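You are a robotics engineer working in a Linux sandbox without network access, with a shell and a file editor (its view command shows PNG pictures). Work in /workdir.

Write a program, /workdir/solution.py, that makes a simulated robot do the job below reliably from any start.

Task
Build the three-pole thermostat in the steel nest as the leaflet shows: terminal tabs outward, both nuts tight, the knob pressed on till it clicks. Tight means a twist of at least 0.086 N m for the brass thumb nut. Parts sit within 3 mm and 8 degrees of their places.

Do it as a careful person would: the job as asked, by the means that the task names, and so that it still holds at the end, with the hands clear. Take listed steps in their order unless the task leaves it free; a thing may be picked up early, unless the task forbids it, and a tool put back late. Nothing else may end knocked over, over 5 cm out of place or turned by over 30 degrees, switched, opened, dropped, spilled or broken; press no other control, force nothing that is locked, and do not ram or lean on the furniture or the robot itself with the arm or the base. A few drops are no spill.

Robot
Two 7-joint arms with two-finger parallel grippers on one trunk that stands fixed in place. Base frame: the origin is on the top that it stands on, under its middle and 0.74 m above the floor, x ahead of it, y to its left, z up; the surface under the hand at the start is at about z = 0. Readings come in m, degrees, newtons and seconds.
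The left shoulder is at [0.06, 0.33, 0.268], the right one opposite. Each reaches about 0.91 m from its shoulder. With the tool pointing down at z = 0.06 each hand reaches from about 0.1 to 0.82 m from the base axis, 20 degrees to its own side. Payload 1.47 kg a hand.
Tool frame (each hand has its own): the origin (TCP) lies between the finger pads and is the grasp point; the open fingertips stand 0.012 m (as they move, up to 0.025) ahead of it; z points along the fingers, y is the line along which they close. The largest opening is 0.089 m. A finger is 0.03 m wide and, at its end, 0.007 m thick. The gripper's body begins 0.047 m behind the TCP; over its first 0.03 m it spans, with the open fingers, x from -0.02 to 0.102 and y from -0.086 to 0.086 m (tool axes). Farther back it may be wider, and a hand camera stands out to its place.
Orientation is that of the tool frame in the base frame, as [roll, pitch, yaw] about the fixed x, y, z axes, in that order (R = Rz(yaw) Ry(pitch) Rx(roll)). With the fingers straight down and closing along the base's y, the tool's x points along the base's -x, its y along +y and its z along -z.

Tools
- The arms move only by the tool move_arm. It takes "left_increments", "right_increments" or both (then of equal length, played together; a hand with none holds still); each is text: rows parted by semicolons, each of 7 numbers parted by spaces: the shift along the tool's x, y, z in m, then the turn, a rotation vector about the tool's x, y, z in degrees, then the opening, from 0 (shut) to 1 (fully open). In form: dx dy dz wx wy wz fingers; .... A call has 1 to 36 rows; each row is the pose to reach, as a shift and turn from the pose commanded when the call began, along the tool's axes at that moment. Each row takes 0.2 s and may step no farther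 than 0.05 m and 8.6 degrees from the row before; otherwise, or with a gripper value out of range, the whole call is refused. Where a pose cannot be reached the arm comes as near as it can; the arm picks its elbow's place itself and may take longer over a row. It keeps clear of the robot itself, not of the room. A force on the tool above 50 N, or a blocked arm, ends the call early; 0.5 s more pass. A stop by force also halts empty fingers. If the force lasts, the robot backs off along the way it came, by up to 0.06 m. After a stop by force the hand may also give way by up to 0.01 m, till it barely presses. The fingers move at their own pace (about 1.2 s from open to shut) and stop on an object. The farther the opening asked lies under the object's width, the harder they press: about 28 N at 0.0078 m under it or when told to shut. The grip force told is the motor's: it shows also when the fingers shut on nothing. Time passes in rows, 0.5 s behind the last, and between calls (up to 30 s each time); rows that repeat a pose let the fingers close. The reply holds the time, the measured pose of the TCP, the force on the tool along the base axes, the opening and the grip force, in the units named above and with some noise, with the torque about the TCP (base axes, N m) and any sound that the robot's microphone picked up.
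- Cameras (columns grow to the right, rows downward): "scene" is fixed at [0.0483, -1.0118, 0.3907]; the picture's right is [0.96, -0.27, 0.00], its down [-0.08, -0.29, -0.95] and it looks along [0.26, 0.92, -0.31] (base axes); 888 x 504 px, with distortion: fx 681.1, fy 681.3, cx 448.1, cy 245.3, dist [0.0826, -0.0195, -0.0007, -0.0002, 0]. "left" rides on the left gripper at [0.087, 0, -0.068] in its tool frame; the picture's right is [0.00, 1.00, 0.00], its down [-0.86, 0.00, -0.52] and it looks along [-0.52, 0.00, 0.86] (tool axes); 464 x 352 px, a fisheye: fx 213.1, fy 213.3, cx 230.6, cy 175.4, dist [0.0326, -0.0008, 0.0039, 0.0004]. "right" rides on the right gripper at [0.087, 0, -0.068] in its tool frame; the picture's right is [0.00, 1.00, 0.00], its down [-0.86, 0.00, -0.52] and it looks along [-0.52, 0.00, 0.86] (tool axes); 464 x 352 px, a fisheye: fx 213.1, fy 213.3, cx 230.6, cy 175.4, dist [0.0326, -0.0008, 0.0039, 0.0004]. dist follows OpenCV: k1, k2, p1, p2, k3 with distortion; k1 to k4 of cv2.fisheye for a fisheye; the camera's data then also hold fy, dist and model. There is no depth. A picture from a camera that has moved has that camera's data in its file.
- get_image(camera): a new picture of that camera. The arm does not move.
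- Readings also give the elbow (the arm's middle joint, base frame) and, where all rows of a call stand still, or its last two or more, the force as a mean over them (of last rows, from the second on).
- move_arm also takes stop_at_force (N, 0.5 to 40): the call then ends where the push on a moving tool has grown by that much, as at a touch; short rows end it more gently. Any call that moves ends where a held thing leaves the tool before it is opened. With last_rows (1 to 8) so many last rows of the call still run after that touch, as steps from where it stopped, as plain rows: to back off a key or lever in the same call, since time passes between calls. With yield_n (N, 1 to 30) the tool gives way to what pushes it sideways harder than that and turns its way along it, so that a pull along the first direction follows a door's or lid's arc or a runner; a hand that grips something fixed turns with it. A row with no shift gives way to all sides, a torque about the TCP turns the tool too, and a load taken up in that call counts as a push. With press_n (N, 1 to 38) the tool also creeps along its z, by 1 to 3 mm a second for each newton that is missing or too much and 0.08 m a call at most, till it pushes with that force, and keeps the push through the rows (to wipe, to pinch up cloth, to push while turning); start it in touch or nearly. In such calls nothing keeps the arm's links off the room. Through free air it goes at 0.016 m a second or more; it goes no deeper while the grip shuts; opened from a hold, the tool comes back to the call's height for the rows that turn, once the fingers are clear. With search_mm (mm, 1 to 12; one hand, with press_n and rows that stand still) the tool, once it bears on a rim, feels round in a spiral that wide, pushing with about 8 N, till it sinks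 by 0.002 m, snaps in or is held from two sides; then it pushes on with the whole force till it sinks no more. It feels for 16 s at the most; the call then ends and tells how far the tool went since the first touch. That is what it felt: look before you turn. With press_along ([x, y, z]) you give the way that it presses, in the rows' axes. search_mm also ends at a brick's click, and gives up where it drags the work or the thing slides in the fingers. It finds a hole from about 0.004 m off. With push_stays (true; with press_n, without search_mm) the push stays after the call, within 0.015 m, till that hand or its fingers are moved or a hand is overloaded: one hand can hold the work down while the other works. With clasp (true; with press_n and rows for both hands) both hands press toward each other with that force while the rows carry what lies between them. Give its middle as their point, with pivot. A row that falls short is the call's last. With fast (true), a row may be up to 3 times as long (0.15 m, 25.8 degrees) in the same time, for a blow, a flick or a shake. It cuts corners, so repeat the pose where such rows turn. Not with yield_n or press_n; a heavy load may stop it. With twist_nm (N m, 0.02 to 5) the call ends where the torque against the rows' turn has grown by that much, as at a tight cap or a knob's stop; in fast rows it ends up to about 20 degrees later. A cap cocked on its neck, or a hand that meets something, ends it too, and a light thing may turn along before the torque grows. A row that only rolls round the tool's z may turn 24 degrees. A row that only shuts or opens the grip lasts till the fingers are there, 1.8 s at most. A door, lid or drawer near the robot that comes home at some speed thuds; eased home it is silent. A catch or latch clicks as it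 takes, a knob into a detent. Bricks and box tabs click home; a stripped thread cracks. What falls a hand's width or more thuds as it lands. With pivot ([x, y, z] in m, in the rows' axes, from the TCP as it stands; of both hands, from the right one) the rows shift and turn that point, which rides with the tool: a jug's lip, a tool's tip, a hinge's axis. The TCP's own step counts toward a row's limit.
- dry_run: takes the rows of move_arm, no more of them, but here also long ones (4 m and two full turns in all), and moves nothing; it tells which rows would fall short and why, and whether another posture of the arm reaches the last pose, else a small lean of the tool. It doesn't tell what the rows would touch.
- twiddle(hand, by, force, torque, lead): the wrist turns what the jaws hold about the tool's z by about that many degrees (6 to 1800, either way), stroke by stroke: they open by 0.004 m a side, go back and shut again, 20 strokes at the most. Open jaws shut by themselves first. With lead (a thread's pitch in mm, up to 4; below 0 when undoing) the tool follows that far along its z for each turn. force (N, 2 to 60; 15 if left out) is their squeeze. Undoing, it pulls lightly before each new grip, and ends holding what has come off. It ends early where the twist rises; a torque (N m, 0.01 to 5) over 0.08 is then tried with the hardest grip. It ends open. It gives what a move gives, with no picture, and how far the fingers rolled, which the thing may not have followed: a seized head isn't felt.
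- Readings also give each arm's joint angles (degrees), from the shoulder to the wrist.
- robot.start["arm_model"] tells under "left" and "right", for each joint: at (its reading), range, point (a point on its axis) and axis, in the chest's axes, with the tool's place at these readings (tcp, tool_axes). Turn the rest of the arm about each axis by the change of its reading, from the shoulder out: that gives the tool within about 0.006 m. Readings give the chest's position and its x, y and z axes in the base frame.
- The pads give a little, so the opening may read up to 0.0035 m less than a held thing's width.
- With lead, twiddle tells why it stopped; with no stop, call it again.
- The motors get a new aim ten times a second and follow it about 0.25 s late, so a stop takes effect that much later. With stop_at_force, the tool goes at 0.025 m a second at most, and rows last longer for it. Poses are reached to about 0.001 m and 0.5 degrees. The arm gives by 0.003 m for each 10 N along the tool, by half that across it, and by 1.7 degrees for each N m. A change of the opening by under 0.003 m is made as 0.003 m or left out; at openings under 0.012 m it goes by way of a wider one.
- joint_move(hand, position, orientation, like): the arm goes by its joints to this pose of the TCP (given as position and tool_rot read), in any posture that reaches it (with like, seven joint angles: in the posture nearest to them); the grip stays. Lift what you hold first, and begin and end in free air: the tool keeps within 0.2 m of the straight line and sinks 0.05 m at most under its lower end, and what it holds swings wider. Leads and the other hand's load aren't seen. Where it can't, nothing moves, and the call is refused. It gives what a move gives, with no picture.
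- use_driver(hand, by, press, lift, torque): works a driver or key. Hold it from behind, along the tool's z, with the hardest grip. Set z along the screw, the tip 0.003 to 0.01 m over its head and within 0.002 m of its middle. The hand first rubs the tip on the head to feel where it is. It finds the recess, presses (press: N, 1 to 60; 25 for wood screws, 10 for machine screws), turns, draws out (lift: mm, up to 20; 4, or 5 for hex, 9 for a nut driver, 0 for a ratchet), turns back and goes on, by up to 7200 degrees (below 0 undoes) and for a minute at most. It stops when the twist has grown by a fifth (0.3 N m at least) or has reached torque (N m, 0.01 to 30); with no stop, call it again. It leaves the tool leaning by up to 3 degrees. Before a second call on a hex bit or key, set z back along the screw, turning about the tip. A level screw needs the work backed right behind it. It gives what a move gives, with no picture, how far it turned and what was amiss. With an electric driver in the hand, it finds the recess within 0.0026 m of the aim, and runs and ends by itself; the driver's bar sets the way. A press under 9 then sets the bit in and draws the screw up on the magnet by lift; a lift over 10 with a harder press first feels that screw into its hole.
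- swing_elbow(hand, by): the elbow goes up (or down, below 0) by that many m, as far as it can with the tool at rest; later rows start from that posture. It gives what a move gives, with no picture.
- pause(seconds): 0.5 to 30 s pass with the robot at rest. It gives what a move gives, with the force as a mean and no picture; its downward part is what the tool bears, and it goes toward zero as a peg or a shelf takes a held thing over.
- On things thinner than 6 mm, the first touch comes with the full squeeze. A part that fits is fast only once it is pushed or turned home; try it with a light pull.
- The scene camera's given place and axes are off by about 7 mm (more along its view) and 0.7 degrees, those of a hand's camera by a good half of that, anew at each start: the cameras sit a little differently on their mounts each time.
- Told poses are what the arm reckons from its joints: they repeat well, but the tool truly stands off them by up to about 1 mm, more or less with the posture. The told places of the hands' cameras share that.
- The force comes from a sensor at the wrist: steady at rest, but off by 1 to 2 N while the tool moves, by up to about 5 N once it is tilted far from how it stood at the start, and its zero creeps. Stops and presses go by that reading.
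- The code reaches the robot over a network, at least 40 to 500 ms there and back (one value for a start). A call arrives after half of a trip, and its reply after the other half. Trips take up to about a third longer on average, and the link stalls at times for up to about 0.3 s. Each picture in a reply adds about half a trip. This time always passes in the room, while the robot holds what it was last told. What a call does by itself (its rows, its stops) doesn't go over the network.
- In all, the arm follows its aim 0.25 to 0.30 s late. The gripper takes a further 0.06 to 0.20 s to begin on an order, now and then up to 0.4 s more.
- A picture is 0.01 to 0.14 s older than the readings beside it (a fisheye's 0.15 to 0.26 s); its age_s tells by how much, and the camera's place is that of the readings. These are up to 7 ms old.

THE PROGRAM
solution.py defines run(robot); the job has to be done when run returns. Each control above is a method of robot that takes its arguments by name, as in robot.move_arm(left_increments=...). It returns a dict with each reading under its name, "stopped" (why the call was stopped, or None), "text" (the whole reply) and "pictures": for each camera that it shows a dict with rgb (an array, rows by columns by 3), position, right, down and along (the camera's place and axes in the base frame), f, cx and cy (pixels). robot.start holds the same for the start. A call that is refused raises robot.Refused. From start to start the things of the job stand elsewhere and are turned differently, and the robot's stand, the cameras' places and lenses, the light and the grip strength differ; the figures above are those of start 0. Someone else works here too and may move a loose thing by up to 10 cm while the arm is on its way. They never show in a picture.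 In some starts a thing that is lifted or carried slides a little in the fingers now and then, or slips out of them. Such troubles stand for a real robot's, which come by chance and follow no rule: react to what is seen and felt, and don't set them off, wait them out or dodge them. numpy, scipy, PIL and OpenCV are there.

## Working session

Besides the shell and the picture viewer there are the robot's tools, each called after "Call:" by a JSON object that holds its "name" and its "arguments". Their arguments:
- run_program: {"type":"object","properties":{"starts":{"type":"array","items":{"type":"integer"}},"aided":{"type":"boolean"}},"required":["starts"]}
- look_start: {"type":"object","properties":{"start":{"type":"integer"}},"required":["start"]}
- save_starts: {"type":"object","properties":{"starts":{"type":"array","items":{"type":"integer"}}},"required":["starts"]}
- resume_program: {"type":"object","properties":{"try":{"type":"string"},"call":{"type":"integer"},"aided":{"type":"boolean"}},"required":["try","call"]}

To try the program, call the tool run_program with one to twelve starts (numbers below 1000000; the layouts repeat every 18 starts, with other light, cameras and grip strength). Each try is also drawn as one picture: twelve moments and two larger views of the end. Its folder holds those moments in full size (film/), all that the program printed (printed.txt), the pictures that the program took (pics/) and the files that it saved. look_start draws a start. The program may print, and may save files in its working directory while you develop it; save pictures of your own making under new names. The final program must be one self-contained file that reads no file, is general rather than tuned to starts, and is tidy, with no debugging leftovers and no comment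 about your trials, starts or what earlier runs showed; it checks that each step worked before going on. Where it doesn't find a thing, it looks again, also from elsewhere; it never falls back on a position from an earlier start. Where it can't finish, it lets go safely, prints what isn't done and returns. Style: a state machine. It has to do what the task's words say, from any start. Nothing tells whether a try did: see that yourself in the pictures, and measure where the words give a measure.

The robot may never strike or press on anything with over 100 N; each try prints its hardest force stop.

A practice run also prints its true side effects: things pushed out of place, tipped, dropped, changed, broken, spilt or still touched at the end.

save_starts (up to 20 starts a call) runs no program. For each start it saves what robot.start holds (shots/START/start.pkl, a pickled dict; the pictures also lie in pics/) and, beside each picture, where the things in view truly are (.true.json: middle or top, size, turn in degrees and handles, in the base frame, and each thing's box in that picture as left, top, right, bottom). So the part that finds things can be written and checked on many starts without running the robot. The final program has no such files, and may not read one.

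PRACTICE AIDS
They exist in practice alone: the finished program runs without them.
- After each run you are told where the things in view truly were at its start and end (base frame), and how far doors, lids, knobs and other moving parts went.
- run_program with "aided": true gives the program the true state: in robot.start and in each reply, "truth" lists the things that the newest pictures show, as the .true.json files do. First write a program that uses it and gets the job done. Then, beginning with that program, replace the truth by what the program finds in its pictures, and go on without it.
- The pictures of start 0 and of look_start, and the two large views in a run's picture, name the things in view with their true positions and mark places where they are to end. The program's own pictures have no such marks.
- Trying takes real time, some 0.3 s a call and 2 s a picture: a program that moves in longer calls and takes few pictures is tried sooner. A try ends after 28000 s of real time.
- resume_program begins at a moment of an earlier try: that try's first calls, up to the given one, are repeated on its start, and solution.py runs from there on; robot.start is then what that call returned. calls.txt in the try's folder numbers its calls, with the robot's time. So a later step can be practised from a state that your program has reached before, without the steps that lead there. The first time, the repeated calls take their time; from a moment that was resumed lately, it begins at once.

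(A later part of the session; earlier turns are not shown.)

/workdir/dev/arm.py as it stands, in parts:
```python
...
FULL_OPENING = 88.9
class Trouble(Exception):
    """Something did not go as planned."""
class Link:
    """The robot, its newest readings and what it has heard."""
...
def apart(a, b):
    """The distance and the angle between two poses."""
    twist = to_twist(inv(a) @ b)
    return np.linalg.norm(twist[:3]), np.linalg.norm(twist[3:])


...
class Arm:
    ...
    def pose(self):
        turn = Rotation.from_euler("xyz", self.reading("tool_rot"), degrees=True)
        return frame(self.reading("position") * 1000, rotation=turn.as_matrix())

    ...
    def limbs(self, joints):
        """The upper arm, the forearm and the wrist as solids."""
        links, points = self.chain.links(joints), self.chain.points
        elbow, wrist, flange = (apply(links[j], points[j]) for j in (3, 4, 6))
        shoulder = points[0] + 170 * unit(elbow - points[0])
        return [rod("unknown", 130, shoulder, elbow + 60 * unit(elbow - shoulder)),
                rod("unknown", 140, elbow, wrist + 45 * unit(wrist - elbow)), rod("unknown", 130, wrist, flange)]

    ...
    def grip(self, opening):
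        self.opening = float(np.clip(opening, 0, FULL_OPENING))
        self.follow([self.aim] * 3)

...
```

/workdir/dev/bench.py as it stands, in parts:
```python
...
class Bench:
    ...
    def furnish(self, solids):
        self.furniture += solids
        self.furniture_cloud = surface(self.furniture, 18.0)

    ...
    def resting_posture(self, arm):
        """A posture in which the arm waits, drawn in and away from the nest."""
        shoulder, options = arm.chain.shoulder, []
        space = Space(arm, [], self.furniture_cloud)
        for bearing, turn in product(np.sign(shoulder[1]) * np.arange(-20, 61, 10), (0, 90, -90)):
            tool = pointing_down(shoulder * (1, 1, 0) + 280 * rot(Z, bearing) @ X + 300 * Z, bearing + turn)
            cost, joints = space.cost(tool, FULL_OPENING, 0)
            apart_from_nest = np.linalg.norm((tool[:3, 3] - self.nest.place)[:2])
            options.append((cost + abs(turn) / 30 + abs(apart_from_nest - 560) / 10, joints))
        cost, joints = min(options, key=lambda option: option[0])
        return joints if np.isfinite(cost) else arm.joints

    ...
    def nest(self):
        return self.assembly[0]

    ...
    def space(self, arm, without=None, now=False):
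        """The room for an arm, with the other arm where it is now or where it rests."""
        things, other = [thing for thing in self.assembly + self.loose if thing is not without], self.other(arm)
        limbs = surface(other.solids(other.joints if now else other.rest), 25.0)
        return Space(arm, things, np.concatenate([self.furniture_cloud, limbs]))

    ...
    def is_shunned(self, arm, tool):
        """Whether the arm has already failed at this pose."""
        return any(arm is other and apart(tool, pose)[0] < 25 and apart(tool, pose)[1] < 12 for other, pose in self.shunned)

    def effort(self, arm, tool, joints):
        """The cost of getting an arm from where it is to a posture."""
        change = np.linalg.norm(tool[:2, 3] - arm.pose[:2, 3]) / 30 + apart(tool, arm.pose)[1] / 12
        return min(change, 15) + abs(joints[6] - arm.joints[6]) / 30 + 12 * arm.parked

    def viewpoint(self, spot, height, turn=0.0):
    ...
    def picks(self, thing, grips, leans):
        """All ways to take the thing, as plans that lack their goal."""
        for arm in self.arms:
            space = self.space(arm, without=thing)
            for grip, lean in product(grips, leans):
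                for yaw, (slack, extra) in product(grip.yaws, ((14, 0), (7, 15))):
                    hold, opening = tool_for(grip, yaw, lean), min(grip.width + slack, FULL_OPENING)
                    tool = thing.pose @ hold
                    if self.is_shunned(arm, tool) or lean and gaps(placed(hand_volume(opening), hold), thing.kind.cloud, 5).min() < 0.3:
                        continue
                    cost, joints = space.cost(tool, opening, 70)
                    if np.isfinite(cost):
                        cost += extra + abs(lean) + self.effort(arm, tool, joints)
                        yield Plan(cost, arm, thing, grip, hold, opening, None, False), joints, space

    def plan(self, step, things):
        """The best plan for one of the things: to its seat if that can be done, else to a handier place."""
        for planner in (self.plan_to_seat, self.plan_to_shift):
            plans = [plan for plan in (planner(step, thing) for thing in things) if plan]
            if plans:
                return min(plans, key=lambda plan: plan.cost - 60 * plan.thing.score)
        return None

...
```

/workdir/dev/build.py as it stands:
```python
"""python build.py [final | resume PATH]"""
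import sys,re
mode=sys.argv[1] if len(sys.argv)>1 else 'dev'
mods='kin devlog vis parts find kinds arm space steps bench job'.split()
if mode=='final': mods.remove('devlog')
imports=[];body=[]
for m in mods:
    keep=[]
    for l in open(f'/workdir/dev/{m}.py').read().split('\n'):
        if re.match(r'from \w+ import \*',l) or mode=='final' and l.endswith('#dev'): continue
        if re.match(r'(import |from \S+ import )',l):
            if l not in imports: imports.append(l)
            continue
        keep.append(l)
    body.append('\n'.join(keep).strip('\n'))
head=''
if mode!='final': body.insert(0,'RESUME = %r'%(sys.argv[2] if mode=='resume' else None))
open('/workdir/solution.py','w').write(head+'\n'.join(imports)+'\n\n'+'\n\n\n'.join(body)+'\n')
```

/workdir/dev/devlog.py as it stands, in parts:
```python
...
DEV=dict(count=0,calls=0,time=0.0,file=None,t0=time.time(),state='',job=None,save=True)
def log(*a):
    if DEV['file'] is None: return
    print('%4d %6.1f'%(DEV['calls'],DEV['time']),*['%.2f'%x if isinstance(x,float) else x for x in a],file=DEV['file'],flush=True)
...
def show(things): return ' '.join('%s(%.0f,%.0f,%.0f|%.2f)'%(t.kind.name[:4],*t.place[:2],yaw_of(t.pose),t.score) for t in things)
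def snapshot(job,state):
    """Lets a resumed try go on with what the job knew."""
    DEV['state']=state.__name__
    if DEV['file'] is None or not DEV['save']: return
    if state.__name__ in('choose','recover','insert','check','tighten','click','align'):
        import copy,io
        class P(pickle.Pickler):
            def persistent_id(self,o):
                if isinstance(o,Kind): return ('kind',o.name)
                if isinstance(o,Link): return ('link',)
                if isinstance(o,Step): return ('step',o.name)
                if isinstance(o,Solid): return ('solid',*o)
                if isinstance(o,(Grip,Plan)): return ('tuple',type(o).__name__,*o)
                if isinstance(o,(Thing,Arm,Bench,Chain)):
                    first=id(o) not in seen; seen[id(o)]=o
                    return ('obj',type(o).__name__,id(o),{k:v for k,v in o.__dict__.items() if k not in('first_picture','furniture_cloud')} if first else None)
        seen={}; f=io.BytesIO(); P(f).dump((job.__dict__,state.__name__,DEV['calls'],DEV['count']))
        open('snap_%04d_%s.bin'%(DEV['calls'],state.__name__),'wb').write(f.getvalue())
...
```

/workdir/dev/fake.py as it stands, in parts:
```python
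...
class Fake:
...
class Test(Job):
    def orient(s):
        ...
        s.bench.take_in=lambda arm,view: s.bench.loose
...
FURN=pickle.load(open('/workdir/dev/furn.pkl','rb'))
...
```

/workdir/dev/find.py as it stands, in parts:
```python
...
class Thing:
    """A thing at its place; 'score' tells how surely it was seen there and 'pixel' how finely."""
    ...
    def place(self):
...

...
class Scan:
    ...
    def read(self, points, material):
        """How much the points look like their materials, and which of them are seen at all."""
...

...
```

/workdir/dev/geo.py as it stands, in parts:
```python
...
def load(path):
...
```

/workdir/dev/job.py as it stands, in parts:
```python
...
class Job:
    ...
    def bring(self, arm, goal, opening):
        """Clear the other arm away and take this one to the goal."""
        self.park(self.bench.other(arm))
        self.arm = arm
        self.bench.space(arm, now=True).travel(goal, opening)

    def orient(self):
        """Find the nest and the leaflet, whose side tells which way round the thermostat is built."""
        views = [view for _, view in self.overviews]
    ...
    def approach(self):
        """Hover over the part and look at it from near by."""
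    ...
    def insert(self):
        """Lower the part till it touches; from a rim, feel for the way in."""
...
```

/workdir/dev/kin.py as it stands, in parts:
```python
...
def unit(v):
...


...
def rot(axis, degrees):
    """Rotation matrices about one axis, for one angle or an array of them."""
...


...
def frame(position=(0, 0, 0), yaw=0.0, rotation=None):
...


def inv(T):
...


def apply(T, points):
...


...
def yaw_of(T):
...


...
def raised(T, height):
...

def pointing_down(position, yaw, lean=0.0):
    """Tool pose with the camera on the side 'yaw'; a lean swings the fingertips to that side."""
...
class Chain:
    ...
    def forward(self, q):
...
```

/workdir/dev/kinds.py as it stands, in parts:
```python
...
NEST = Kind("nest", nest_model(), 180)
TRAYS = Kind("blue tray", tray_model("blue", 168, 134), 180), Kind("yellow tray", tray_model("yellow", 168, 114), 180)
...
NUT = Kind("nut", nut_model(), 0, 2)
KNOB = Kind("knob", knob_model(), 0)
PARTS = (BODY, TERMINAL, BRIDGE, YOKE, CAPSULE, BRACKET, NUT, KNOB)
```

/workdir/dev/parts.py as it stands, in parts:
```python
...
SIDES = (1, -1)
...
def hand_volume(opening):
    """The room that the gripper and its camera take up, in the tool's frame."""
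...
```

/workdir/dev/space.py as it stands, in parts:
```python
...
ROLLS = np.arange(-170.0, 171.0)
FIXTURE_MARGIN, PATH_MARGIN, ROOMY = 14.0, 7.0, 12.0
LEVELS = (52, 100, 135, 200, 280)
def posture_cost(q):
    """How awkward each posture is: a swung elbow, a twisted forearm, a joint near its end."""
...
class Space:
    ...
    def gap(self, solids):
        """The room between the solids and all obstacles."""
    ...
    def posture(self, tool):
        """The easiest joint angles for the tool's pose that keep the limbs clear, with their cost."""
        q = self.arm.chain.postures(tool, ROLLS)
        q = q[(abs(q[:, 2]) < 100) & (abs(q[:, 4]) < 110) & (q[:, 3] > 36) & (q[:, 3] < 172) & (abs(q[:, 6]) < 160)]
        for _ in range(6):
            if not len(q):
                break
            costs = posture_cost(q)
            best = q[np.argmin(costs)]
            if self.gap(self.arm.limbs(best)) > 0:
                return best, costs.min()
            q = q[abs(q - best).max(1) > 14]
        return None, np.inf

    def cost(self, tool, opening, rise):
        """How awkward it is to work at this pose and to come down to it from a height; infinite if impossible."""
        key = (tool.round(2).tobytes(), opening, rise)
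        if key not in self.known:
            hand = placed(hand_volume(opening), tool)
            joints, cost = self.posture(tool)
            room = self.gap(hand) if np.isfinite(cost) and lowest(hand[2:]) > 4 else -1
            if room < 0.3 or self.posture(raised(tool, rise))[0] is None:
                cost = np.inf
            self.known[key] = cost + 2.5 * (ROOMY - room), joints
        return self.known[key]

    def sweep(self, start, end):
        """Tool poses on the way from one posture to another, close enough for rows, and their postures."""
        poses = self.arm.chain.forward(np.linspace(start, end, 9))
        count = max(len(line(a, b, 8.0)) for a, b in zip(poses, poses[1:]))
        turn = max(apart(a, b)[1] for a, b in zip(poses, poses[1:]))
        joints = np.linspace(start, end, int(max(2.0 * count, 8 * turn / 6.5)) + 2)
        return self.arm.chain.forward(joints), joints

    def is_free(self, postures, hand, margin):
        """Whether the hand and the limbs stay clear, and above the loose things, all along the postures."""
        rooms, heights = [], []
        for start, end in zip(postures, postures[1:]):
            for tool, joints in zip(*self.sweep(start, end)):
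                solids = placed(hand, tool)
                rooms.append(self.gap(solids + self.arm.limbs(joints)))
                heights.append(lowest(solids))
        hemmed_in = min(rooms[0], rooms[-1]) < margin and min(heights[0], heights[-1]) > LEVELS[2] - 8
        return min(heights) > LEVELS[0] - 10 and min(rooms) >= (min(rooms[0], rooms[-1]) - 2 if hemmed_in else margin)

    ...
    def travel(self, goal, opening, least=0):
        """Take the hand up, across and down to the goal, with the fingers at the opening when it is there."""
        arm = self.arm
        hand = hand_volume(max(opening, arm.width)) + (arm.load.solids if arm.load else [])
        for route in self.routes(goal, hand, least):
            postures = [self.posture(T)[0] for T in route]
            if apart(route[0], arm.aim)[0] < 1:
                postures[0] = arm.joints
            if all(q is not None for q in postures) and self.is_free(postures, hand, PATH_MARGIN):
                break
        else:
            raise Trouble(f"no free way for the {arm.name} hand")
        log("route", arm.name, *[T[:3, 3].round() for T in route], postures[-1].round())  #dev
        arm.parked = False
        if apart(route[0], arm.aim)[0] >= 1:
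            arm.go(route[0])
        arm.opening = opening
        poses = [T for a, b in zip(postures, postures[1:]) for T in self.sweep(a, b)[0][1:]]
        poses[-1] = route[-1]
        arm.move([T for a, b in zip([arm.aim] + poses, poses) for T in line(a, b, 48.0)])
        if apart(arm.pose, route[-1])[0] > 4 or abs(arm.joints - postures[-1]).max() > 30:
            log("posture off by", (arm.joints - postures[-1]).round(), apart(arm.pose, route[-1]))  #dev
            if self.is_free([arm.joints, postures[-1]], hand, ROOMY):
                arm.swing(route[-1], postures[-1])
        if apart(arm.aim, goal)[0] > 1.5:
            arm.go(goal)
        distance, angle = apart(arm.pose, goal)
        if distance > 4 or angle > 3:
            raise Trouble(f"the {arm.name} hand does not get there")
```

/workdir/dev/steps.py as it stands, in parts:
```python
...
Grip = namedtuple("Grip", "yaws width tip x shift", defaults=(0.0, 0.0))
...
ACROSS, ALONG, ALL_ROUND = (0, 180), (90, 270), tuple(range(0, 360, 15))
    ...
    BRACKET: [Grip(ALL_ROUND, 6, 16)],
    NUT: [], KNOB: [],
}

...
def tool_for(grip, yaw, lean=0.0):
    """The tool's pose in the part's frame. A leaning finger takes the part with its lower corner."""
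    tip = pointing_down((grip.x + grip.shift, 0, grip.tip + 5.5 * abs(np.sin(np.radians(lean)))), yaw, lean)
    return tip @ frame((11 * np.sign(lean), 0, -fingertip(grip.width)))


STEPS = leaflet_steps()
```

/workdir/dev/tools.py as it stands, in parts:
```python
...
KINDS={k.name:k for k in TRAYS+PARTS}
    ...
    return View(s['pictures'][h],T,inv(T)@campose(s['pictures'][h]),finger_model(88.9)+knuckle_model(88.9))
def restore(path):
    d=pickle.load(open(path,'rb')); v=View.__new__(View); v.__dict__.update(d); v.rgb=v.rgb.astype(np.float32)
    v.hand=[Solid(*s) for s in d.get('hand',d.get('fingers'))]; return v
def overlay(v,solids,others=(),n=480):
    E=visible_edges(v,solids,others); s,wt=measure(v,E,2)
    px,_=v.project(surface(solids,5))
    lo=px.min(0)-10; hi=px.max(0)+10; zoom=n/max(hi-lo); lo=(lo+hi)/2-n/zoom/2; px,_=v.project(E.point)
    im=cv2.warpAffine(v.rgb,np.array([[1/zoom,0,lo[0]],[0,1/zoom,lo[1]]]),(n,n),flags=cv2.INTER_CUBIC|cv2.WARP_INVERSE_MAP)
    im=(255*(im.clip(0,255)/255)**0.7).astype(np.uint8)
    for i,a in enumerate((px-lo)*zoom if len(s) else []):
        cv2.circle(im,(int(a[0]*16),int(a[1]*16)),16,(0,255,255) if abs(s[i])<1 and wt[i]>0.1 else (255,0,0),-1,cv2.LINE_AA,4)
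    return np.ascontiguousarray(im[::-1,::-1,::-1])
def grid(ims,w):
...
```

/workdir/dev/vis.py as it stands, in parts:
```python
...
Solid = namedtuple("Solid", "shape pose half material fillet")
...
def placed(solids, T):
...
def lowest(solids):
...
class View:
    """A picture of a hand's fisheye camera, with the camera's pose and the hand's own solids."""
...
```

```bash
cd /workdir/dev; export OMP_NUM_THREADS=1; python - <<'E'
s=open('space.py').read()
a=s.index('    def is_free('); b=s.index('        log("route"')
s=s[:a]+'''    def room_at(self, joints, hand):
        """The room round the hand and the limbs in a posture, and how low the hand reaches."""
        solids = placed(hand, self.arm.chain.forward(joints))
        return self.gap(solids + self.arm.limbs(joints)), lowest(solids)

    def is_free(self, postures, hand, margin):
        """Whether the way keeps the margin and stays above the loose things; a high end may be tighter."""
        for room, height in (self.room_at(joints, hand) for joints in (postures[0], postures[-1])):
            margin = min(margin, room - 2) if height > LEVELS[2] - 8 else margin
        way = (self.room_at(joints, hand) for a, b in zip(postures, postures[1:]) for joints in self.sweep(a, b)[1])
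        return all(room >= margin and height > LEVELS[0] - 10 for room, height in way)

    def stops_over(self, tool, hand):
        """Poses straight above the tool's from which it may travel, with their postures, the lowest first."""
        rises = sorted({max(0.0, level - lowest(placed(hand, tool))) for level in LEVELS})
        stops = [(raised(tool, rise), self.posture(raised(tool, rise))[0]) for rise in rises]
        if tool is self.arm.aim and rises[0] == 0:
            stops[0] = tool, self.arm.joints
        return [stop for stop in stops if stop[1] is not None]

    def route(self, goal, hand):
        """The stops of a free way from above the hand to above the goal, if need be with the hand drawn in."""
        pairs = list(product(self.stops_over(self.arm.aim, hand), self.stops_over(goal, hand)))
        pairs.sort(key=lambda pair: pair[0][0][2, 3] + pair[1][0][2, 3] + 0.5 * abs(pair[0][0][2, 3] - pair[1][0][2, 3]))
        foot = self.arm.chain.shoulder * (1, 1, 0)
        for hub in (None, (370, 300), (370, 180), (280, 360)):
            for first, last in pairs:
                hubs = [pointing_down(foot + hub[0] * unit(T[:3, 3] * (1, 1, 0) - foot) + hub[1] * Z,
                                      yaw_of(T @ frame(rotation=rot(X, 180.0)))) for T, _ in (first, last) if hub]
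                stops = [first, *((T, self.posture(T)[0]) for T in hubs), last]
                if all(q is not None for _, q in stops) and self.is_free([q for _, q in stops], hand, PATH_MARGIN):
                    return zip(*stops)
        raise Trouble(f"no free way for the {self.arm.name} hand")

    def travel(self, goal, opening):
        """Take the hand up, across and down to the goal, with the fingers at the opening when it is there."""
        arm = self.arm
        hand = hand_volume(max(opening, arm.width)) + (arm.load.solids if arm.load else [])
        route, postures = self.route(goal, hand)
'''+s[b:]
s=s.replace('''        """The easiest joint angles for the tool's pose that keep the limbs clear, with their cost."""
        q = self.arm.chain.postures(tool, ROLLS)
''','''        """The easiest joint angles for the tool's pose that keep the limbs clear, with their cost."""
        key = tool.round(2).tobytes()
        if key not in self.known:
            self.known[key] = self.easiest(self.arm.chain.postures(tool, ROLLS))
        return self.known[key]

    def easiest(self, q):
''')
a=s.index('        key = (tool.round(2).tobytes(), opening, rise)'); b=s.index('    def sweep(')
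s=s[:a]+'''        hand = placed(hand_volume(opening), tool)
        joints, cost = self.posture(tool)
        room = self.gap(hand) if np.isfinite(cost) and lowest(hand[2:]) > 4 else -1
        if room < 0.3 or self.posture(raised(tool, rise))[0] is None:
            return np.inf, joints
        return cost + 2.5 * (ROOMY - room), joints

'''+s[b:]
open('space.py','w').write(s)
s=open('bench.py').read()
a=s.index('        for bearing, turn in product(np.sign'); b=s.index('        cost, joints = min(options')
s=s[:a]+'''        for outward, turn, height in product(range(-30, 51, 10), (0, 90, -90), (300, 370)):
            bearing = outward * np.sign(shoulder[1])
            tool = pointing_down(shoulder * (1, 1, 0) + 280 * rot(Z, bearing) @ X + height * Z, bearing + turn)
            cost, joints = space.cost(tool, FULL_OPENING, 0)
            x, y, _ = apply(inv(self.nest.pose), tool[:3, 3])
            cost += abs(turn) / 30 + height / 20 - outward / 3 + max(0, 400 - np.hypot(x, y)) / 3
            options.append((cost if y < 340 else np.inf, joints))
'''+s[b:]
open('bench.py','w').write(s)
E
cat > /tmp/r2.py <<'E'
import sys; sys.path.insert(0,'/workdir/dev')
from fake import *
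for n,k in [(1,'nut'),(2,'nut'),(4,'nut'),(6,'bracket'),(9,'body'),(11,'nut'),(12,'nut'),(14,'body')]:
    r=Fake(n); r.swings=0; r.width=0; j=Test(r); j.n=n; DEV['job']=j; j.orient(); b=j.bench
    st=[s for s in STEPS if s.kind.name==k][0]
    for t in [t for t in b.loose if t.kind.name==k]:
        out=[]
        for a in j.arms:
            sp=b.space(a,without=t); res=[]
            for yaw in st.grip.yaws:
                T=t.pose@tool_for(st.grip,yaw); q,c=sp.posture(T); h=placed(hand_volume(st.grip.width+7),T)
                res.append('i' if not len(a.chain.postures(T,ROLLS)) else 'p' if q is None else 'h' if sp.gap(h)<0.3 else 'r' if sp.posture(raised(T,70))[0] is None else '+')
            out.append(''.join(res))
        print(n,k,t.place[:2].round(),apply(inv(b.nest.pose),t.place)[:2].round(),'leaflet',apply(inv(FURN[n][1]),t.place)[:2].round(),out)
E
python /tmp/r2.py
```

```text
1 nut [ 264. -116.] [ 71. -68.] leaflet [  96. -281.] ['h+hhh+++++++h+hhh+++++++', 'h+hhh+++++++h+hhh+++++++']
1 nut [ 182. -259.] [ 214. -150.] leaflet [ 246. -350.] ['pppppppppppppppppppppppp', 'pppppppppppppppppppppppp']
2 nut [ 436. -108.] [10. 60.] leaflet [  47. -158.] ['hhhhhhhhhhhhhhhhhhhhhhhh', 'hhhhhhhhhhhhhhhhhhhhhhhh']
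2 nut [ 336. -180.] [ 83. -39.] leaflet [ 124. -254.] ['hhhhhhhhh++hhhhhhhhhh++h', 'hhhhhhhhh++hhhhhhhhhh++h']
4 nut [ 656. -473.] [275. 274.] leaflet [257.  59.] ['iiiiiiiiiiiiiiiiiiiiiiii', 'hhhhhhhhhhhhhhhhhhhhhhhh']
4 nut [ 218. -341.] [ 142. -163.] leaflet [ 124. -378.] ['ppppppppppppppppphhhpppp', 'pppppppppppppppppppppppp']
6 bracket [ 173. -442.] [ 295. -205.] leaflet [ 313. -430.] ['ii', 'pp']
9 body [327. 418.] [-420.  -52.] leaflet [-558. -263.] ['pp', 'ii']
11 nut [ 418. -163.] [104.  89.] leaflet [ 151. -100.] ['++++++++++++++++++++++++', '++++++++++++++++++++++++']
11 nut [ 154. -455.] [ 396. -176.] leaflet [ 453. -352.] ['iiiiiiiiiiiiiiiiiiiiiiii', 'pppppppppppppppppppppppp']
12 nut [ 299. -134.] [ 82. -27.] leaflet [ 166. -272.] ['hhhhhhhhhhhhhhhhhhhhhhhh', 'hhhhhhhhhhhhhhhhhhhhhhhh']
12 nut [  62. -155.] [ 103. -264.] leaflet [ 187. -509.] ['+++++++++++++p++++++++++', 'pppppppppppppppppppppppp']
14 body [ 90. 184.] [-230. -186.] leaflet [-224. -417.] ['pp', 'hh']
```

```bash
cd /workdir/dev; export OMP_NUM_THREADS=1; cat > /tmp/r3.py <<'E'
import sys; sys.path.insert(0,'/workdir/dev')
from fake import *
n=9; r=Fake(n); j=Test(r); j.n=n; DEV['job']=j; j.orient(); b=j.bench; a=j.arms[0]; sp=b.space(a)
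print(a.chain.limits.T, a.chain.points.round().T)
for rr in (320,290,260,230,200,170):
  for lean in (0,):
    T=pointing_down((60+rr,330,28),0,lean); q=a.chain.postures(T,ROLLS)
    if len(q):
        for best in (q[np.argmin(posture_cost(q))],q[np.argmin(abs(q[:,3])+0.1*posture_cost(q))]):
            print(rr,len(q),best.round(),[round(sp.gap([l])) for l in a.limbs(best)],round(sp.gap(placed(hand_volume(60),T))),end=' | ')
    print()
E
python /tmp/r3.py
```

```text
[[-175. -116. -175.   -3. -175.  -95. -175.]
 [ 175.  118.  175.  181.  175.  178.  175.]] [[  60.   60.   60.  113.   35.   35.  -41.]
 [ 330.  330.  330.  330.  330.  330.  330.]
 [ 268.  268.  561.  561.  904.  904. 1001.]]
320 485 [  0.  -2.  -0. 160.  -0.  22.   0.] [12, 12, 12] 11 | 320 485 [ -25.   22.   31.  129.  159.  -33. -158.] [12, 12, 12] 11 | 
290 497 [ -0.  -7.  -0. 166.  -0.  21.   0.] [12, -2, 12] -16 | 290 497 [ -28.   18.   34.  136.  160.  -30. -158.] [12, 12, 12] -16 | 
260 511 [ -0. -13.  -0. 171.  -0.  21.   0.] [12, -27, 12] 2 | 260 511 [ -33.   14.   39.  142.  161.  -28. -158.] [12, 12, 12] 2 | 
230 513 [ -0. -20.  -0. 177.  -0.  22.   0.] [12, -53, 10] 10 | 230 513 [ -43.   10.   49.  148.  162.  -26. -158.] [12, 12, 12] 10 | 
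200 368 [-43. -46.  68. 178.  66.  47. -40.] [12, -55, -4] 7 | 200 368 [ -71.   10.   79.  155.  156.  -25. -150.] [12, 12, 12] 7 | 
170 340 [  97.  -38.  -76.  169.  116.  -42. -100.] [12, -14, 12] 12 | 170 340 [  84.  -11.  -73.  161.  153.  -24. -144.] [12, 12, 12] 12 | 
```

```bash
cd /workdir/dev; export OMP_NUM_THREADS=1; python - <<'E'
s=open('steps.py').read()
s=s.replace('''    tip = pointing_down((grip.x + grip.shift, 0, grip.tip + 5.5 * abs(np.sin(np.radians(lean)))), yaw, lean)
''','''    height = grip.tip + 5.5 * abs(np.sin(np.radians(lean)))
    tip = pointing_down(grip.x * X + grip.shift * rot(Z, yaw % 180) @ X + height * Z, yaw, lean)
''')
s=s.replace('''    NUT: [], KNOB: [],
''','''    NUT: [Grip(ALL_ROUND, 16, 2.5, shift=8 * side) for side in SIDES],
    KNOB: [Grip(ALL_ROUND, 28, 13)],
''')
open('steps.py','w').write(s)
s=open('bench.py').read()
s=s.replace('''        return any(arm is other and apart(tool, pose)[0] < 25 and apart(tool, pose)[1] < 12 for other, pose in self.shunned)
''','''        return any(arm is other and np.linalg.norm((tool - pose)[:2, 3]) < 25 and apart(tool, pose)[1] < 12
                   for other, pose in self.shunned)
''')
s=s.replace('''                if np.isfinite(cost):
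                    cost += plan.cost +''','''                if np.isfinite(cost) and not self.is_shunned(plan.arm, goal @ plan.hold):
                    cost += plan.cost +''')
s=s.replace('''        return min(change, 15) + abs(joints[6] - arm.joints[6]) / 30 + 12 * arm.parked
''','''        crossing = max(0, -tool[1, 3] * np.sign(arm.chain.shoulder[1]) - 120) / 8
        return min(change, 15) + abs(joints[6] - arm.joints[6]) / 30 + crossing + 15 * arm.parked
''')
open('bench.py','w').write(s)
s=open('job.py').read()
s=s.replace('''        self.arm = arm
        self.bench.space(arm, now=True).travel(goal, opening)
''','''        self.arm = arm
        self.bench.shunned.append((arm, goal))
        self.bench.space(arm, now=True).travel(goal, opening)
        self.bench.shunned.pop()
''')
open('job.py','w').write(s)
E
(python fake.py 1 2 3 4 5 6 7 8 0 > /tmp/fa.txt 2>&1 &); python fake.py 9 10 11 12 13 14 15 16 17 > /tmp/fb.txt 2>&1; sleep 45; cat /tmp/fa.txt /tmp/fb.txt | grep -v "is built" | cut -c1-230 | uniq -c | head -70
```

```text
      1 1 t424 cpu43 sw19 swL13 teR43 teR32 teR54 teR34 teR50 teR61 brR16 brR32 brR35 yoR15 caL12 brL28 nuL13 nuL38*shift(211,-84) nuL10 knL15
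      1 2 t428 cpu63 sw17 swR34 teR28 teR46 teR28 teR41 teR46 teR37 brR16 brR26 brR37 yoL30 caL9 brR18 nuR31 nuR72*shift(495,-177) nuR36 knR10
      1 3 t478 cpu70 sw12 swR56*shift(433,-149) swR8 teR47 teR30 teR42 teR27 teR44 teR25 brR17 brR29 brR29 yoR18 caR21 brR19 nuR7 nuL48*shift(153,-108) nuL12 knR37*shift(234,91) knR4
      1 4 t468 cpu44 sw12 swL7 teL38 teL28 teL39 teL29 teL37 teL27 brL14 brL25 brL25 yoR7 caR19 brL23 nuL61*shift(260,-79) nuL12 nuR49*shift(501,-398) nuR8 knR0
      1 5 t454 cpu39 sw6 swL20 teL39 teL29 teL38 teL29 teL37 teL26 brL32 brR28 brR30 yoR26 caR8 brR41*shift(455,-137) brR13 nuR7 nuR24*shift(455,-97) nuR8 knR1
      1 6 t437 cpu34 sw20 swR22 teR33 teR36 teR33 teR35 teR32 teR36 brR14 brR40 brR26 yoR8 caR24 brR102*shift(498,-308) brR11 nuR10 nuR70 knL24
      1 7 t442 cpu24 sw15 swR33 teR42 teR30 teR65 teR31 teR56 teR27 brR17 brR28 brR35 yoL10 caL27 brL26 nuR11 nuR71 knR7
      1 9 t469 cpu29 sw16 swL35*shift(498,357) swL7 teR49 teR35 teR51 teR44 teR55 teR47 brR22 brL28 brL28 yoL9 caL27 brL17 nuR7 nuL34 knL2
      1 10 t462 cpu29 sw13 swL84 teR33 teR43 teR36 teR52 teR39 teR52 brR25 brR43 brL30 yoL9 caL24 brR73 nuR8 nuR16 knL11
      1 11 t467 cpu49 sw17 swR32 teR29 teR39 teR30 teR40 teR28 teR37 brR18 brR32 brR36 yoL13 caR5 brR15 nuR13 nuR76*shift(449,-98) nuR8 knL6
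      1 12 t422 cpu45 sw16 swR8 teR32 teR39 teR30 teR40 teR41 teR39 brR27 brR43 brR43 yoR15 caR8 brL38 nuL23 nuL38*shift(205,-91) nuL8 knL13
      1 13 t430 cpu25 sw11 swL9 teR46 teR37 teR47 teR45 teR50 teR46 brR25 brR41 brL29 yoL21 caL20 brR17 nuR7 nuR42 knR3
      1 14 t472 cpu32 sw18 swR30*shift(115,114) swR15 teR50 teR28 teR46 teR32 teR55 teR34 brR16 brR31 brR41 yoR69 caL28 brL15 nuL21 nuL30 knR5
      1 15 t447 cpu23 sw19 swR34 teR39 teR32 teR38 teR31 teR38 teR34 brR15 brR27 brR33 yoR17 caL49 brR10 nuR10 nuR8 knR57
      1 16 t435 cpu25 sw17 swL25 teL45 teL35 teL41 teL34 teL47 teR34 brR14 brR26 brR28 yoR17 caR20 brL37 nuL18 nuR13 knR3
      1 17 t405 cpu30 sw13 swL34 teL28 teL50 teL41 teL55 teL27 teR35 brR14 brR30 brR35 yoR12 caR13 brL34 nuL13 nuL16 knL1
```

```bash
cd /workdir/dev; tail -n 3 /tmp/fa.txt | cut -c1-200; python - <<'E'
s=open('tools.py').read()
a=s.index('def restore'); b=s.index('def overlay')
s=s[:a]+'''def restore(path):
    d=pickle.load(open(path,'rb')); v=View.__new__(View); v.__dict__.update(d)
    v.rgb=(cv2.imdecode(v.rgb,1) if v.rgb.ndim<3 else v.rgb).astype(np.float32)
    v.hand=[Solid(*s) for s in d.get('hand',d.get('fingers'))]
    K=dict(KINDS,nest=NEST)
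    for k in ('load','assembly','loose'):
        if k in d: setattr(v,k,[Thing(K[n],*r) for n,*r in d[k]])
    for k in ('furniture','other'):
        if k in d: setattr(v,k,[Solid(*s) for s in d[k]])
    return v
'''+s[b:]
open('tools.py','w').write(s)
E
python build.py
```

```text
7 t442 cpu24 sw15 swR33 teR42 teR30 teR65 teR31 teR56 teR27 brR17 brR28 brR35 yoL10 caL27 brL26 nuR11 nuR71 knR7
The thermostat is built.
8 t429 cpu26 sw12 swR42 teR30 teR41 teR32 teR45 teR37 teR48 brR25 brR40 brR40 yoR20 caR13 brL12 nuR12 nuR73 knR7
```

Call:
{"name": "run_program", "arguments": {"starts": [0]}}

```text
start 0: the program crashed; ended at 64 s after 26 calls; force stops 0; side effects: none; picture: runs/014_start0/film.png
truly, at the start (base frame, m): ceramic switch body middle [0.222, 0.233, 0.036], turned -124.0 degrees; brass terminal middle [0.195, 0.076, 0.013], turned -107.0 degrees; brass terminal middle [0.185, 0.032, 0.013], turned -102.0 degrees; brass terminal middle [0.176, -0.011, 0.013], turned -97.0 degrees; brass terminal middle [0.24, 0.065, 0.013], turned -107.0 degrees; brass terminal middle [0.23, 0.022, 0.013], turned -102.0 degrees; brass terminal middle [0.221, -0.021, 0.013], turned -97.0 degrees; contact bridge middle [0.404, 0.064, 0.02], turned -59.0 degrees; contact bridge middle [0.425, 0.025, 0.02], turned -63.0 degrees; contact bridge middle [0.445, -0.013, 0.02], turned -67.0 degrees; pusher yoke middle [0.222, -0.238, 0.005], turned 136.0 degrees; sensor capsule middle [0.492, -0.486, 0.008], turned -2.0 degrees; spindle bracket middle [0.331, -0.487, 0.016], turned -163.0 degrees; brass thumb nut middle [0.334, -0.254, 0.005], turned 84.0 degrees; brass thumb nut middle [0.395, -0.363, 0.005], turned 162.0 degrees; dial knob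 middle [0.413, -0.23, 0.01], turned 33.0 degrees
truly, at the end (base frame, m): ceramic switch body middle [0.222, 0.233, 0.036], turned -124.0 degrees; brass terminal middle [0.195, 0.076, 0.013], turned -107.0 degrees; brass terminal middle [0.185, 0.032, 0.013], turned -102.0 degrees; brass terminal middle [0.176, -0.011, 0.013], turned -97.0 degrees; brass terminal middle [0.24, 0.065, 0.013], turned -107.0 degrees; brass terminal middle [0.23, 0.022, 0.013], turned -102.0 degrees; brass terminal middle [0.221, -0.021, 0.013], turned -97.0 degrees; contact bridge middle [0.404, 0.064, 0.02], turned -59.0 degrees; contact bridge middle [0.425, 0.025, 0.02], turned -63.0 degrees; contact bridge middle [0.445, -0.013, 0.02], turned -67.0 degrees; pusher yoke middle [0.222, -0.238, 0.005], turned 136.0 degrees; sensor capsule middle [0.492, -0.486, 0.008], turned -2.0 degrees; spindle bracket middle [0.331, -0.487, 0.016], turned -163.0 degrees; brass thumb nut middle [0.334, -0.254, 0.005], turned 84.0 degrees; brass thumb nut middle [0.395, -0.363, 0.005], turned 162.0 degrees; dial knob middle [0.413, -0.23, 0.01], turned 33.0 degrees
Traceback (most recent call last):
  File "solution.py", line 1727, in run
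    job.run(job.orient)
    ~~~~~~~^^^^^^^^^^^^
  File "solution.py", line 1452, in run
    snapshot(self, state)  #dev
    ~~~~~~~~^^^^^^^^^^^^^
  File "solution.py", line 187, in snapshot
    seen={}; f=io.BytesIO(); P(f).dump((job.__dict__,state.__name__,DEV['calls'],DEV['count']))
                             ~~~~~~~~~^^^^^^^^^^^^^^^^^^^^^^^^^^^^^^^^^^^^^^^^^^^^^^^^^^^^^^^^^
_pickle.PicklingError: Can't pickle <class '<run_path>.View'>: import of module '<run_path>' failed
```

```bash
cd /workdir/dev; python - <<'E'
s=open('devlog.py').read()
a=s.index('def snapshot')
s=s[:a]+'''def register_module():
    import sys,types
    m=types.ModuleType(__name__); m.__dict__.update(globals()); sys.modules[__name__]=m
def snapshot(job,state):
    DEV['state']=state.__name__
    if DEV['file'] is None or not DEV['save'] or job.uncalibrated: return
    if state.__name__ in('choose','recover','insert','check','tighten','click','align','set_down'):
        register_module(); job.overviews=[]
        class P(pickle.Pickler):
            def persistent_id(self,o):
                if isinstance(o,Kind): return ('kind',o.name)
                if isinstance(o,Link): return ('link',)
                if isinstance(o,Step): return ('step',o.name)
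                if o is job.bench.furniture_cloud or any(o is a.first_picture for a in job.arms if a.first_picture): return ('none',)
        with open('snap_%04d_%s.bin'%(DEV['calls'],state.__name__),'wb') as f: P(f).dump((job,state.__name__,DEV['calls'],DEV['count']))
def revive(robot,path):
    link=Link(robot); register_module()
    class U(pickle.Unpickler):
        def persistent_load(self,p):
            if p[0]=='kind': return {k.name:k for k in (NEST,)+TRAYS+PARTS}[p[1]]
            if p[0]=='link': return link
            if p[0]=='step': return [s for s in STEPS if s.name==p[1]][0]
    job,state,DEV['calls'],DEV['count']=U(open(path,'rb')).load()
    job.bench.furnish([]); return job,getattr(job,state)
'''
open('devlog.py','w').write(s)
E
python build.py; cut -c1-220 ../runs/014_start0/log.txt; tail -3 ../runs/014_start0/calls.txt | cut -c1-200
```

```text
   0    0.0 == orient switch body
   0    0.0 leaflet 0.95 [  6.  220.   -0.   -0.    0.    2.5]
   0    0.0 == calibrate switch body
   0    0.0 route right [ 414. -426.  312.] [ 240. -544.  300.] [-50. -40.   0. 139.   0.  80.   0.]
   2    8.6 route left [463.  -3. 269.] [ 320. -151.  250.] [  63.   14.   -2.   96.    0.   70. -119.]
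   4   11.8       picture 001_calibrate
   4   11.8 route left [ 320. -151.  250.] [ 316. -154.   63.] [  62.   27.   -0.  110.    0.   43. -118.]
   8   21.2       picture 002_calibrate
  10   24.1       picture 003_calibrate
  12   26.9       picture 004_calibrate
  12   26.9 cal left [ 3.39  0.48  5.97 -0.09  0.15  0.03] 0.91 540
  12   26.9 nest [-4.5   3.27  0.   -0.    0.    0.  ] 0.99
  12   26.9 == calibrate switch body
  12   26.9 route left [ 316. -154.   63.] [240. 544. 300.] [-50. -40.   0. 139.   0.  80.   0.]
  15   43.1 route right [ 240. -544.  300.] [ 339. -150.  250.] [ 33. -28.  -0. 140.  -0.  68.  33.]
  16   48.0 posture off by [-35.  -5.  29.  -1.  16.   2. -15.] (0.2667458653885389, 0.22490975768761207)
  18   49.9       picture 005_calibrate
  18   49.9 route right [ 339. -150.  250.] [ 339. -150.   63.] [ 33.  -7.  -1. 157.  -0.  31.  33.]
  22   57.5       picture 006_calibrate
  24   60.4       picture 007_calibrate
  26   63.3       picture 008_calibrate
  26   63.3 cal right [ 0.78 -1.78 -1.31  0.03  0.08 -0.07] 0.99 487
  26   63.3 nest [ 0.19  1.13 -0.   -0.    0.   -0.04] 1.00
  26   63.3 == choose switch body
24 60.9 s get_image
25 63.3 s move_arm
26 63.9 s get_image
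```

Call:
{"name": "run_program", "arguments": {"starts": [0]}}

```text
start 0: the program ran to its end; ended at 349 s after 145 calls; force stops 0; side effects: none; picture: runs/015_start0/film.png
truly, at the start (base frame, m): ceramic switch body middle [0.222, 0.233, 0.036], turned -124.0 degrees; brass terminal middle [0.195, 0.076, 0.013], turned -107.0 degrees; brass terminal middle [0.185, 0.032, 0.013], turned -102.0 degrees; brass terminal middle [0.176, -0.011, 0.013], turned -97.0 degrees; brass terminal middle [0.24, 0.065, 0.013], turned -107.0 degrees; brass terminal middle [0.23, 0.022, 0.013], turned -102.0 degrees; brass terminal middle [0.221, -0.021, 0.013], turned -97.0 degrees; contact bridge middle [0.404, 0.064, 0.02], turned -59.0 degrees; contact bridge middle [0.425, 0.025, 0.02], turned -63.0 degrees; contact bridge middle [0.445, -0.013, 0.02], turned -67.0 degrees; pusher yoke middle [0.222, -0.238, 0.005], turned 136.0 degrees; sensor capsule middle [0.492, -0.486, 0.008], turned -2.0 degrees; spindle bracket middle [0.331, -0.487, 0.016], turned -163.0 degrees; brass thumb nut middle [0.334, -0.254, 0.005], turned 84.0 degrees; brass thumb nut middle [0.395, -0.363, 0.005], turned 162.0 degrees; dial knob middle [0.413, -0.23, 0.01], turned 33.0 degrees
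truly, at the end (base frame, m): ceramic switch body middle [0.33, -0.15, 0.048], turned -90.0 degrees; brass terminal middle [0.195, 0.076, 0.013], turned -107.0 degrees; brass terminal middle [0.185, 0.032, 0.013], turned -102.0 degrees; brass terminal middle [0.176, -0.011, 0.013], turned -97.0 degrees; brass terminal middle [0.24, 0.065, 0.013], turned -107.0 degrees; brass terminal middle [0.23, 0.022, 0.013], turned -102.0 degrees; brass terminal middle [0.221, -0.021, 0.013], turned -97.0 degrees; contact bridge middle [0.404, 0.064, 0.02], turned -59.0 degrees; contact bridge middle [0.425, 0.025, 0.02], turned -63.0 degrees; contact bridge middle [0.445, -0.013, 0.02], turned -67.0 degrees; pusher yoke middle [0.222, -0.238, 0.005], turned 136.0 degrees; sensor capsule middle [0.492, -0.486, 0.008], turned -2.0 degrees; spindle bracket middle [0.331, -0.487, 0.016], turned -163.0 degrees; brass thumb nut middle [0.334, -0.254, 0.005], turned 84.0 degrees; brass thumb nut middle [0.395, -0.363, 0.005], turned 162.0 degrees; dial knob middle [0.413, -0.23, 0.01], turned 33.0 degrees
Not done: terminal 1, terminal 2, terminal 3, terminal 4, terminal 5, terminal 6, bridge 1, bridge 2, bridge 3, yoke, capsule, bracket, nut 1, nut 2, knob
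```

```bash
cd /workdir/dev; sed -n '22,90p' ../runs/015_start0/log.txt | grep -v "route\|picture" | cut -c1-330
```

```text
  26   65.2 cal right [ 0.78 -1.88 -1.26 -0.03  0.08 -0.07] 0.99 488
  26   65.2 nest [ 0.19  0.91 -0.   -0.   -0.    0.03] 1.00
  26   65.2 == choose switch body
  26   65.2 body(234,227,59|0.65) term(529,-500,2|0.70) yell(424,27,118|0.94) blue(201,29,77|0.83) brac(331,-488,17|1.00) brid(445,-14,110|0.94) term(227,-22,-101|0.96) yoke(221,-238,136|0.88) brid(425,25,117|0.93) term(192,30,-114|0.96) term(247,62,-127|0.95) term(237,20,-105|0.95) term(183,-12,-105|0.94) nut(334,-254,0|0.97) n
  26   65.2 == approach switch body
  26   65.2 plan right body(234,227,59|0.65) (54, 6, 0.0, -0.0) 68 cost 44.26 True [ 330.13 -150.1    12.      0.      0.     89.94]
  29   76.8 shown body(222,233,55|0.94)
  29   76.8 == approach switch body
  29   76.8 plan right body(222,233,55|0.94) (54, 6, 0.0, -0.0) 68 cost 31.10 True [ 330.13 -150.1    12.      0.      0.     89.94]
  31   81.3 shown body(222,233,56|0.93)
  31   81.3 == grasp switch body
  33   90.4       ~ move_arm {'stop_at_force': 9} z 33.5 F [-0.2, -0.2, 0.0] w 67.6 []
  34   92.0       ~ move_arm {'stop_at_force': 9} z 28.5 F [0.1, 0.3, -0.2] w 67.6 []
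  35   94.3 width 54.00 tool off [ 0.05  0.21 -0.67 -0.3   0.    0.04]
  35   94.3 == carry switch body
  38  102.7 == align switch body
  39  102.7 held [-0.21  0.06  0.08  0.31 -0.01 -0.16] 0.94 495
  39  102.7 register [-0.97  0.71 -0.2  -0.11  0.24 -0.  ] 0.98 237 base [ 0.   -0.   -0.01 -0.   -0.   -0.  ] 0.98 237
  39  102.7 correction 1.37 0.41
  39  102.7 == insert switch body
  41  108.2       ~ move_arm {'stop_at_force': 7} z 41.0 F [0.1, 0.1, -1.6] w 54.0 ["stopped in row 10 (right hand): the force on the tool changed by as much as was asked; the commanded pose now lies on the row's line, as far along as "]
  41  108.2 height 0.51 True off [ 0.01 -0.25  0.51  0.16  0.1  -0.08]
  41  108.2 == release switch body
  43  112.3 == check switch body
  44  112.3 register [-1.58  0.67 -0.24  0.08  0.18 -0.04] 1.00 325 base [ 0.   -0.   -0.01 -0.    0.   -0.  ] 1.00 325
  44  112.3 seated [ 0.16 -0.63 -0.11 -0.12  0.23 -0.11] 0.93 440
  44  112.3 == choose terminal 1
  44  112.3 term(529,-500,2|0.70) yell(424,27,118|0.94) blue(201,29,77|0.83) brac(331,-488,17|1.00) brid(445,-14,110|0.94) term(227,-22,-101|0.96) yoke(221,-238,136|0.88) brid(425,25,117|0.93) term(192,30,-114|0.96) term(247,62,-127|0.95) term(237,20,-105|0.95) term(183,-12,-105|0.94) nut(334,-254,0|0.97) nut(395,-363,-0|0.95) t
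  44  112.3 == approach terminal 1
  44  112.3 plan right term(192,30,-114|0.96) (10, 10, 0.0, -7.0) 24 cost 54.49 True [ 311.11 -169.08   20.     -0.      0.    -90.06]
  46  118.1 shown term(199,75,-107|0.86) term(189,32,-12|0.81) term(225,-21,-11|0.81) term(235,22,8|0.79) term(180,-7,-80|0.79) term(236,70,37|0.78)
  46  118.1 == approach terminal 1
  46  118.1 plan right term(189,32,-12|0.81) (10, 10, 0.0, -7.0) 24 cost 55.63 True [ 311.11 -169.08   20.     -0.      0.    -90.06]
  50  127.6 shown term(235,20,-101|0.94) term(225,-22,-96|0.91) term(181,-12,-97|0.91) term(190,31,-91|0.85) term(245,63,-95|0.84) term(200,73,-90|0.83)
  50  127.6 == approach terminal 1
  50  127.6 plan right term(190,31,-91|0.85) (10, 10, 0.0, -7.0) 24 cost 53.06 True [ 311.11 -169.08   20.     -0.      0.    -90.06]
  52  136.3 posture off by [-63.   0.  63.   0.  -1.  -0.   1.] (0.44105045046903985, 0.10369647550566158)
  55  140.4 shown term(180,-12,6|0.84) term(190,32,12|0.82) term(235,21,48|0.78) term(244,65,76|0.78) term(191,80,42|0.71)
  55  140.4 == approach terminal 1
  55  140.4 plan right term(190,32,12|0.82) (10, 10, 0.0, -7.0) 24 cost 54.81 True [ 311.11 -169.08   20.     -0.      0.    -90.06]
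  59  149.9 shown term(235,21,-100|0.93) term(200,74,-104|0.92) term(191,31,-102|0.90) term(245,64,-106|0.88) term(225,-22,-83|0.87) term(181,-12,-82|0.86)
  59  149.9 == approach terminal 1
  59  149.9 plan right term(191,31,-102|0.90) (10, 10, 0.0, -7.0) 24 cost 49.28 True [ 311.11 -169.08   20.     -0.      0.    -90.06]
  63  159.2 shown term(190,32,1|0.85) term(180,-11,-17|0.80) term(235,21,42|0.75) term(226,-22,10|0.70)
  63  159.2 == approach terminal 1
  63  159.2 plan right term(190,32,1|0.85) (10, 10, 0.0, -7.0) 24 cost 51.41 True [ 311.11 -169.08   20.     -0.      0.    -90.06]
  65  167.0 posture off by [-50.  -0.  50.  -0.   1.   0.  -1.] (0.5607745418598099, 0.20093474402337433)
  68  170.9 shown term(225,-22,-96|0.94) term(181,-12,-98|0.93) term(191,30,-102|0.89) term(200,74,-105|0.88) term(235,21,-101|0.88) term(245,63,-91|0.74)
  68  170.9 == approach terminal 1
  68  170.9 plan right term(191,30,-102|0.89) (10, 10, 0.0, -7.0) 24 cost 50.65 True [ 311.11 -169.08   20.     -0.      0.    -90.06]
```

```bash
cd /workdir/dev; ls ../runs/015_start0/*approach.pkl | head -8; cat > /tmp/v1.py <<'E'
import sys; sys.path.insert(0,'/workdir/dev')
from tools import *
fs=sorted(glob.glob('/workdir/runs/015_start0/*approach.pkl'))[2:6]
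ims=[cv2.resize(restore(f).rgb.astype(np.uint8)[::-1,::-1,::-1],None,fx=1.6,fy=1.6,interpolation=cv2.INTER_CUBIC) for f in fs]
cv2.imwrite('/tmp/o.png',grid(ims,2))
E
python /tmp/v1.py
```

```text
../runs/015_start0/009_approach.pkl
../runs/015_start0/010_approach.pkl
../runs/015_start0/013_approach.pkl
../runs/015_start0/014_approach.pkl
../runs/015_start0/015_approach.pkl
../runs/015_start0/016_approach.pkl
../runs/015_start0/017_approach.pkl
../runs/015_start0/018_approach.pkl
```

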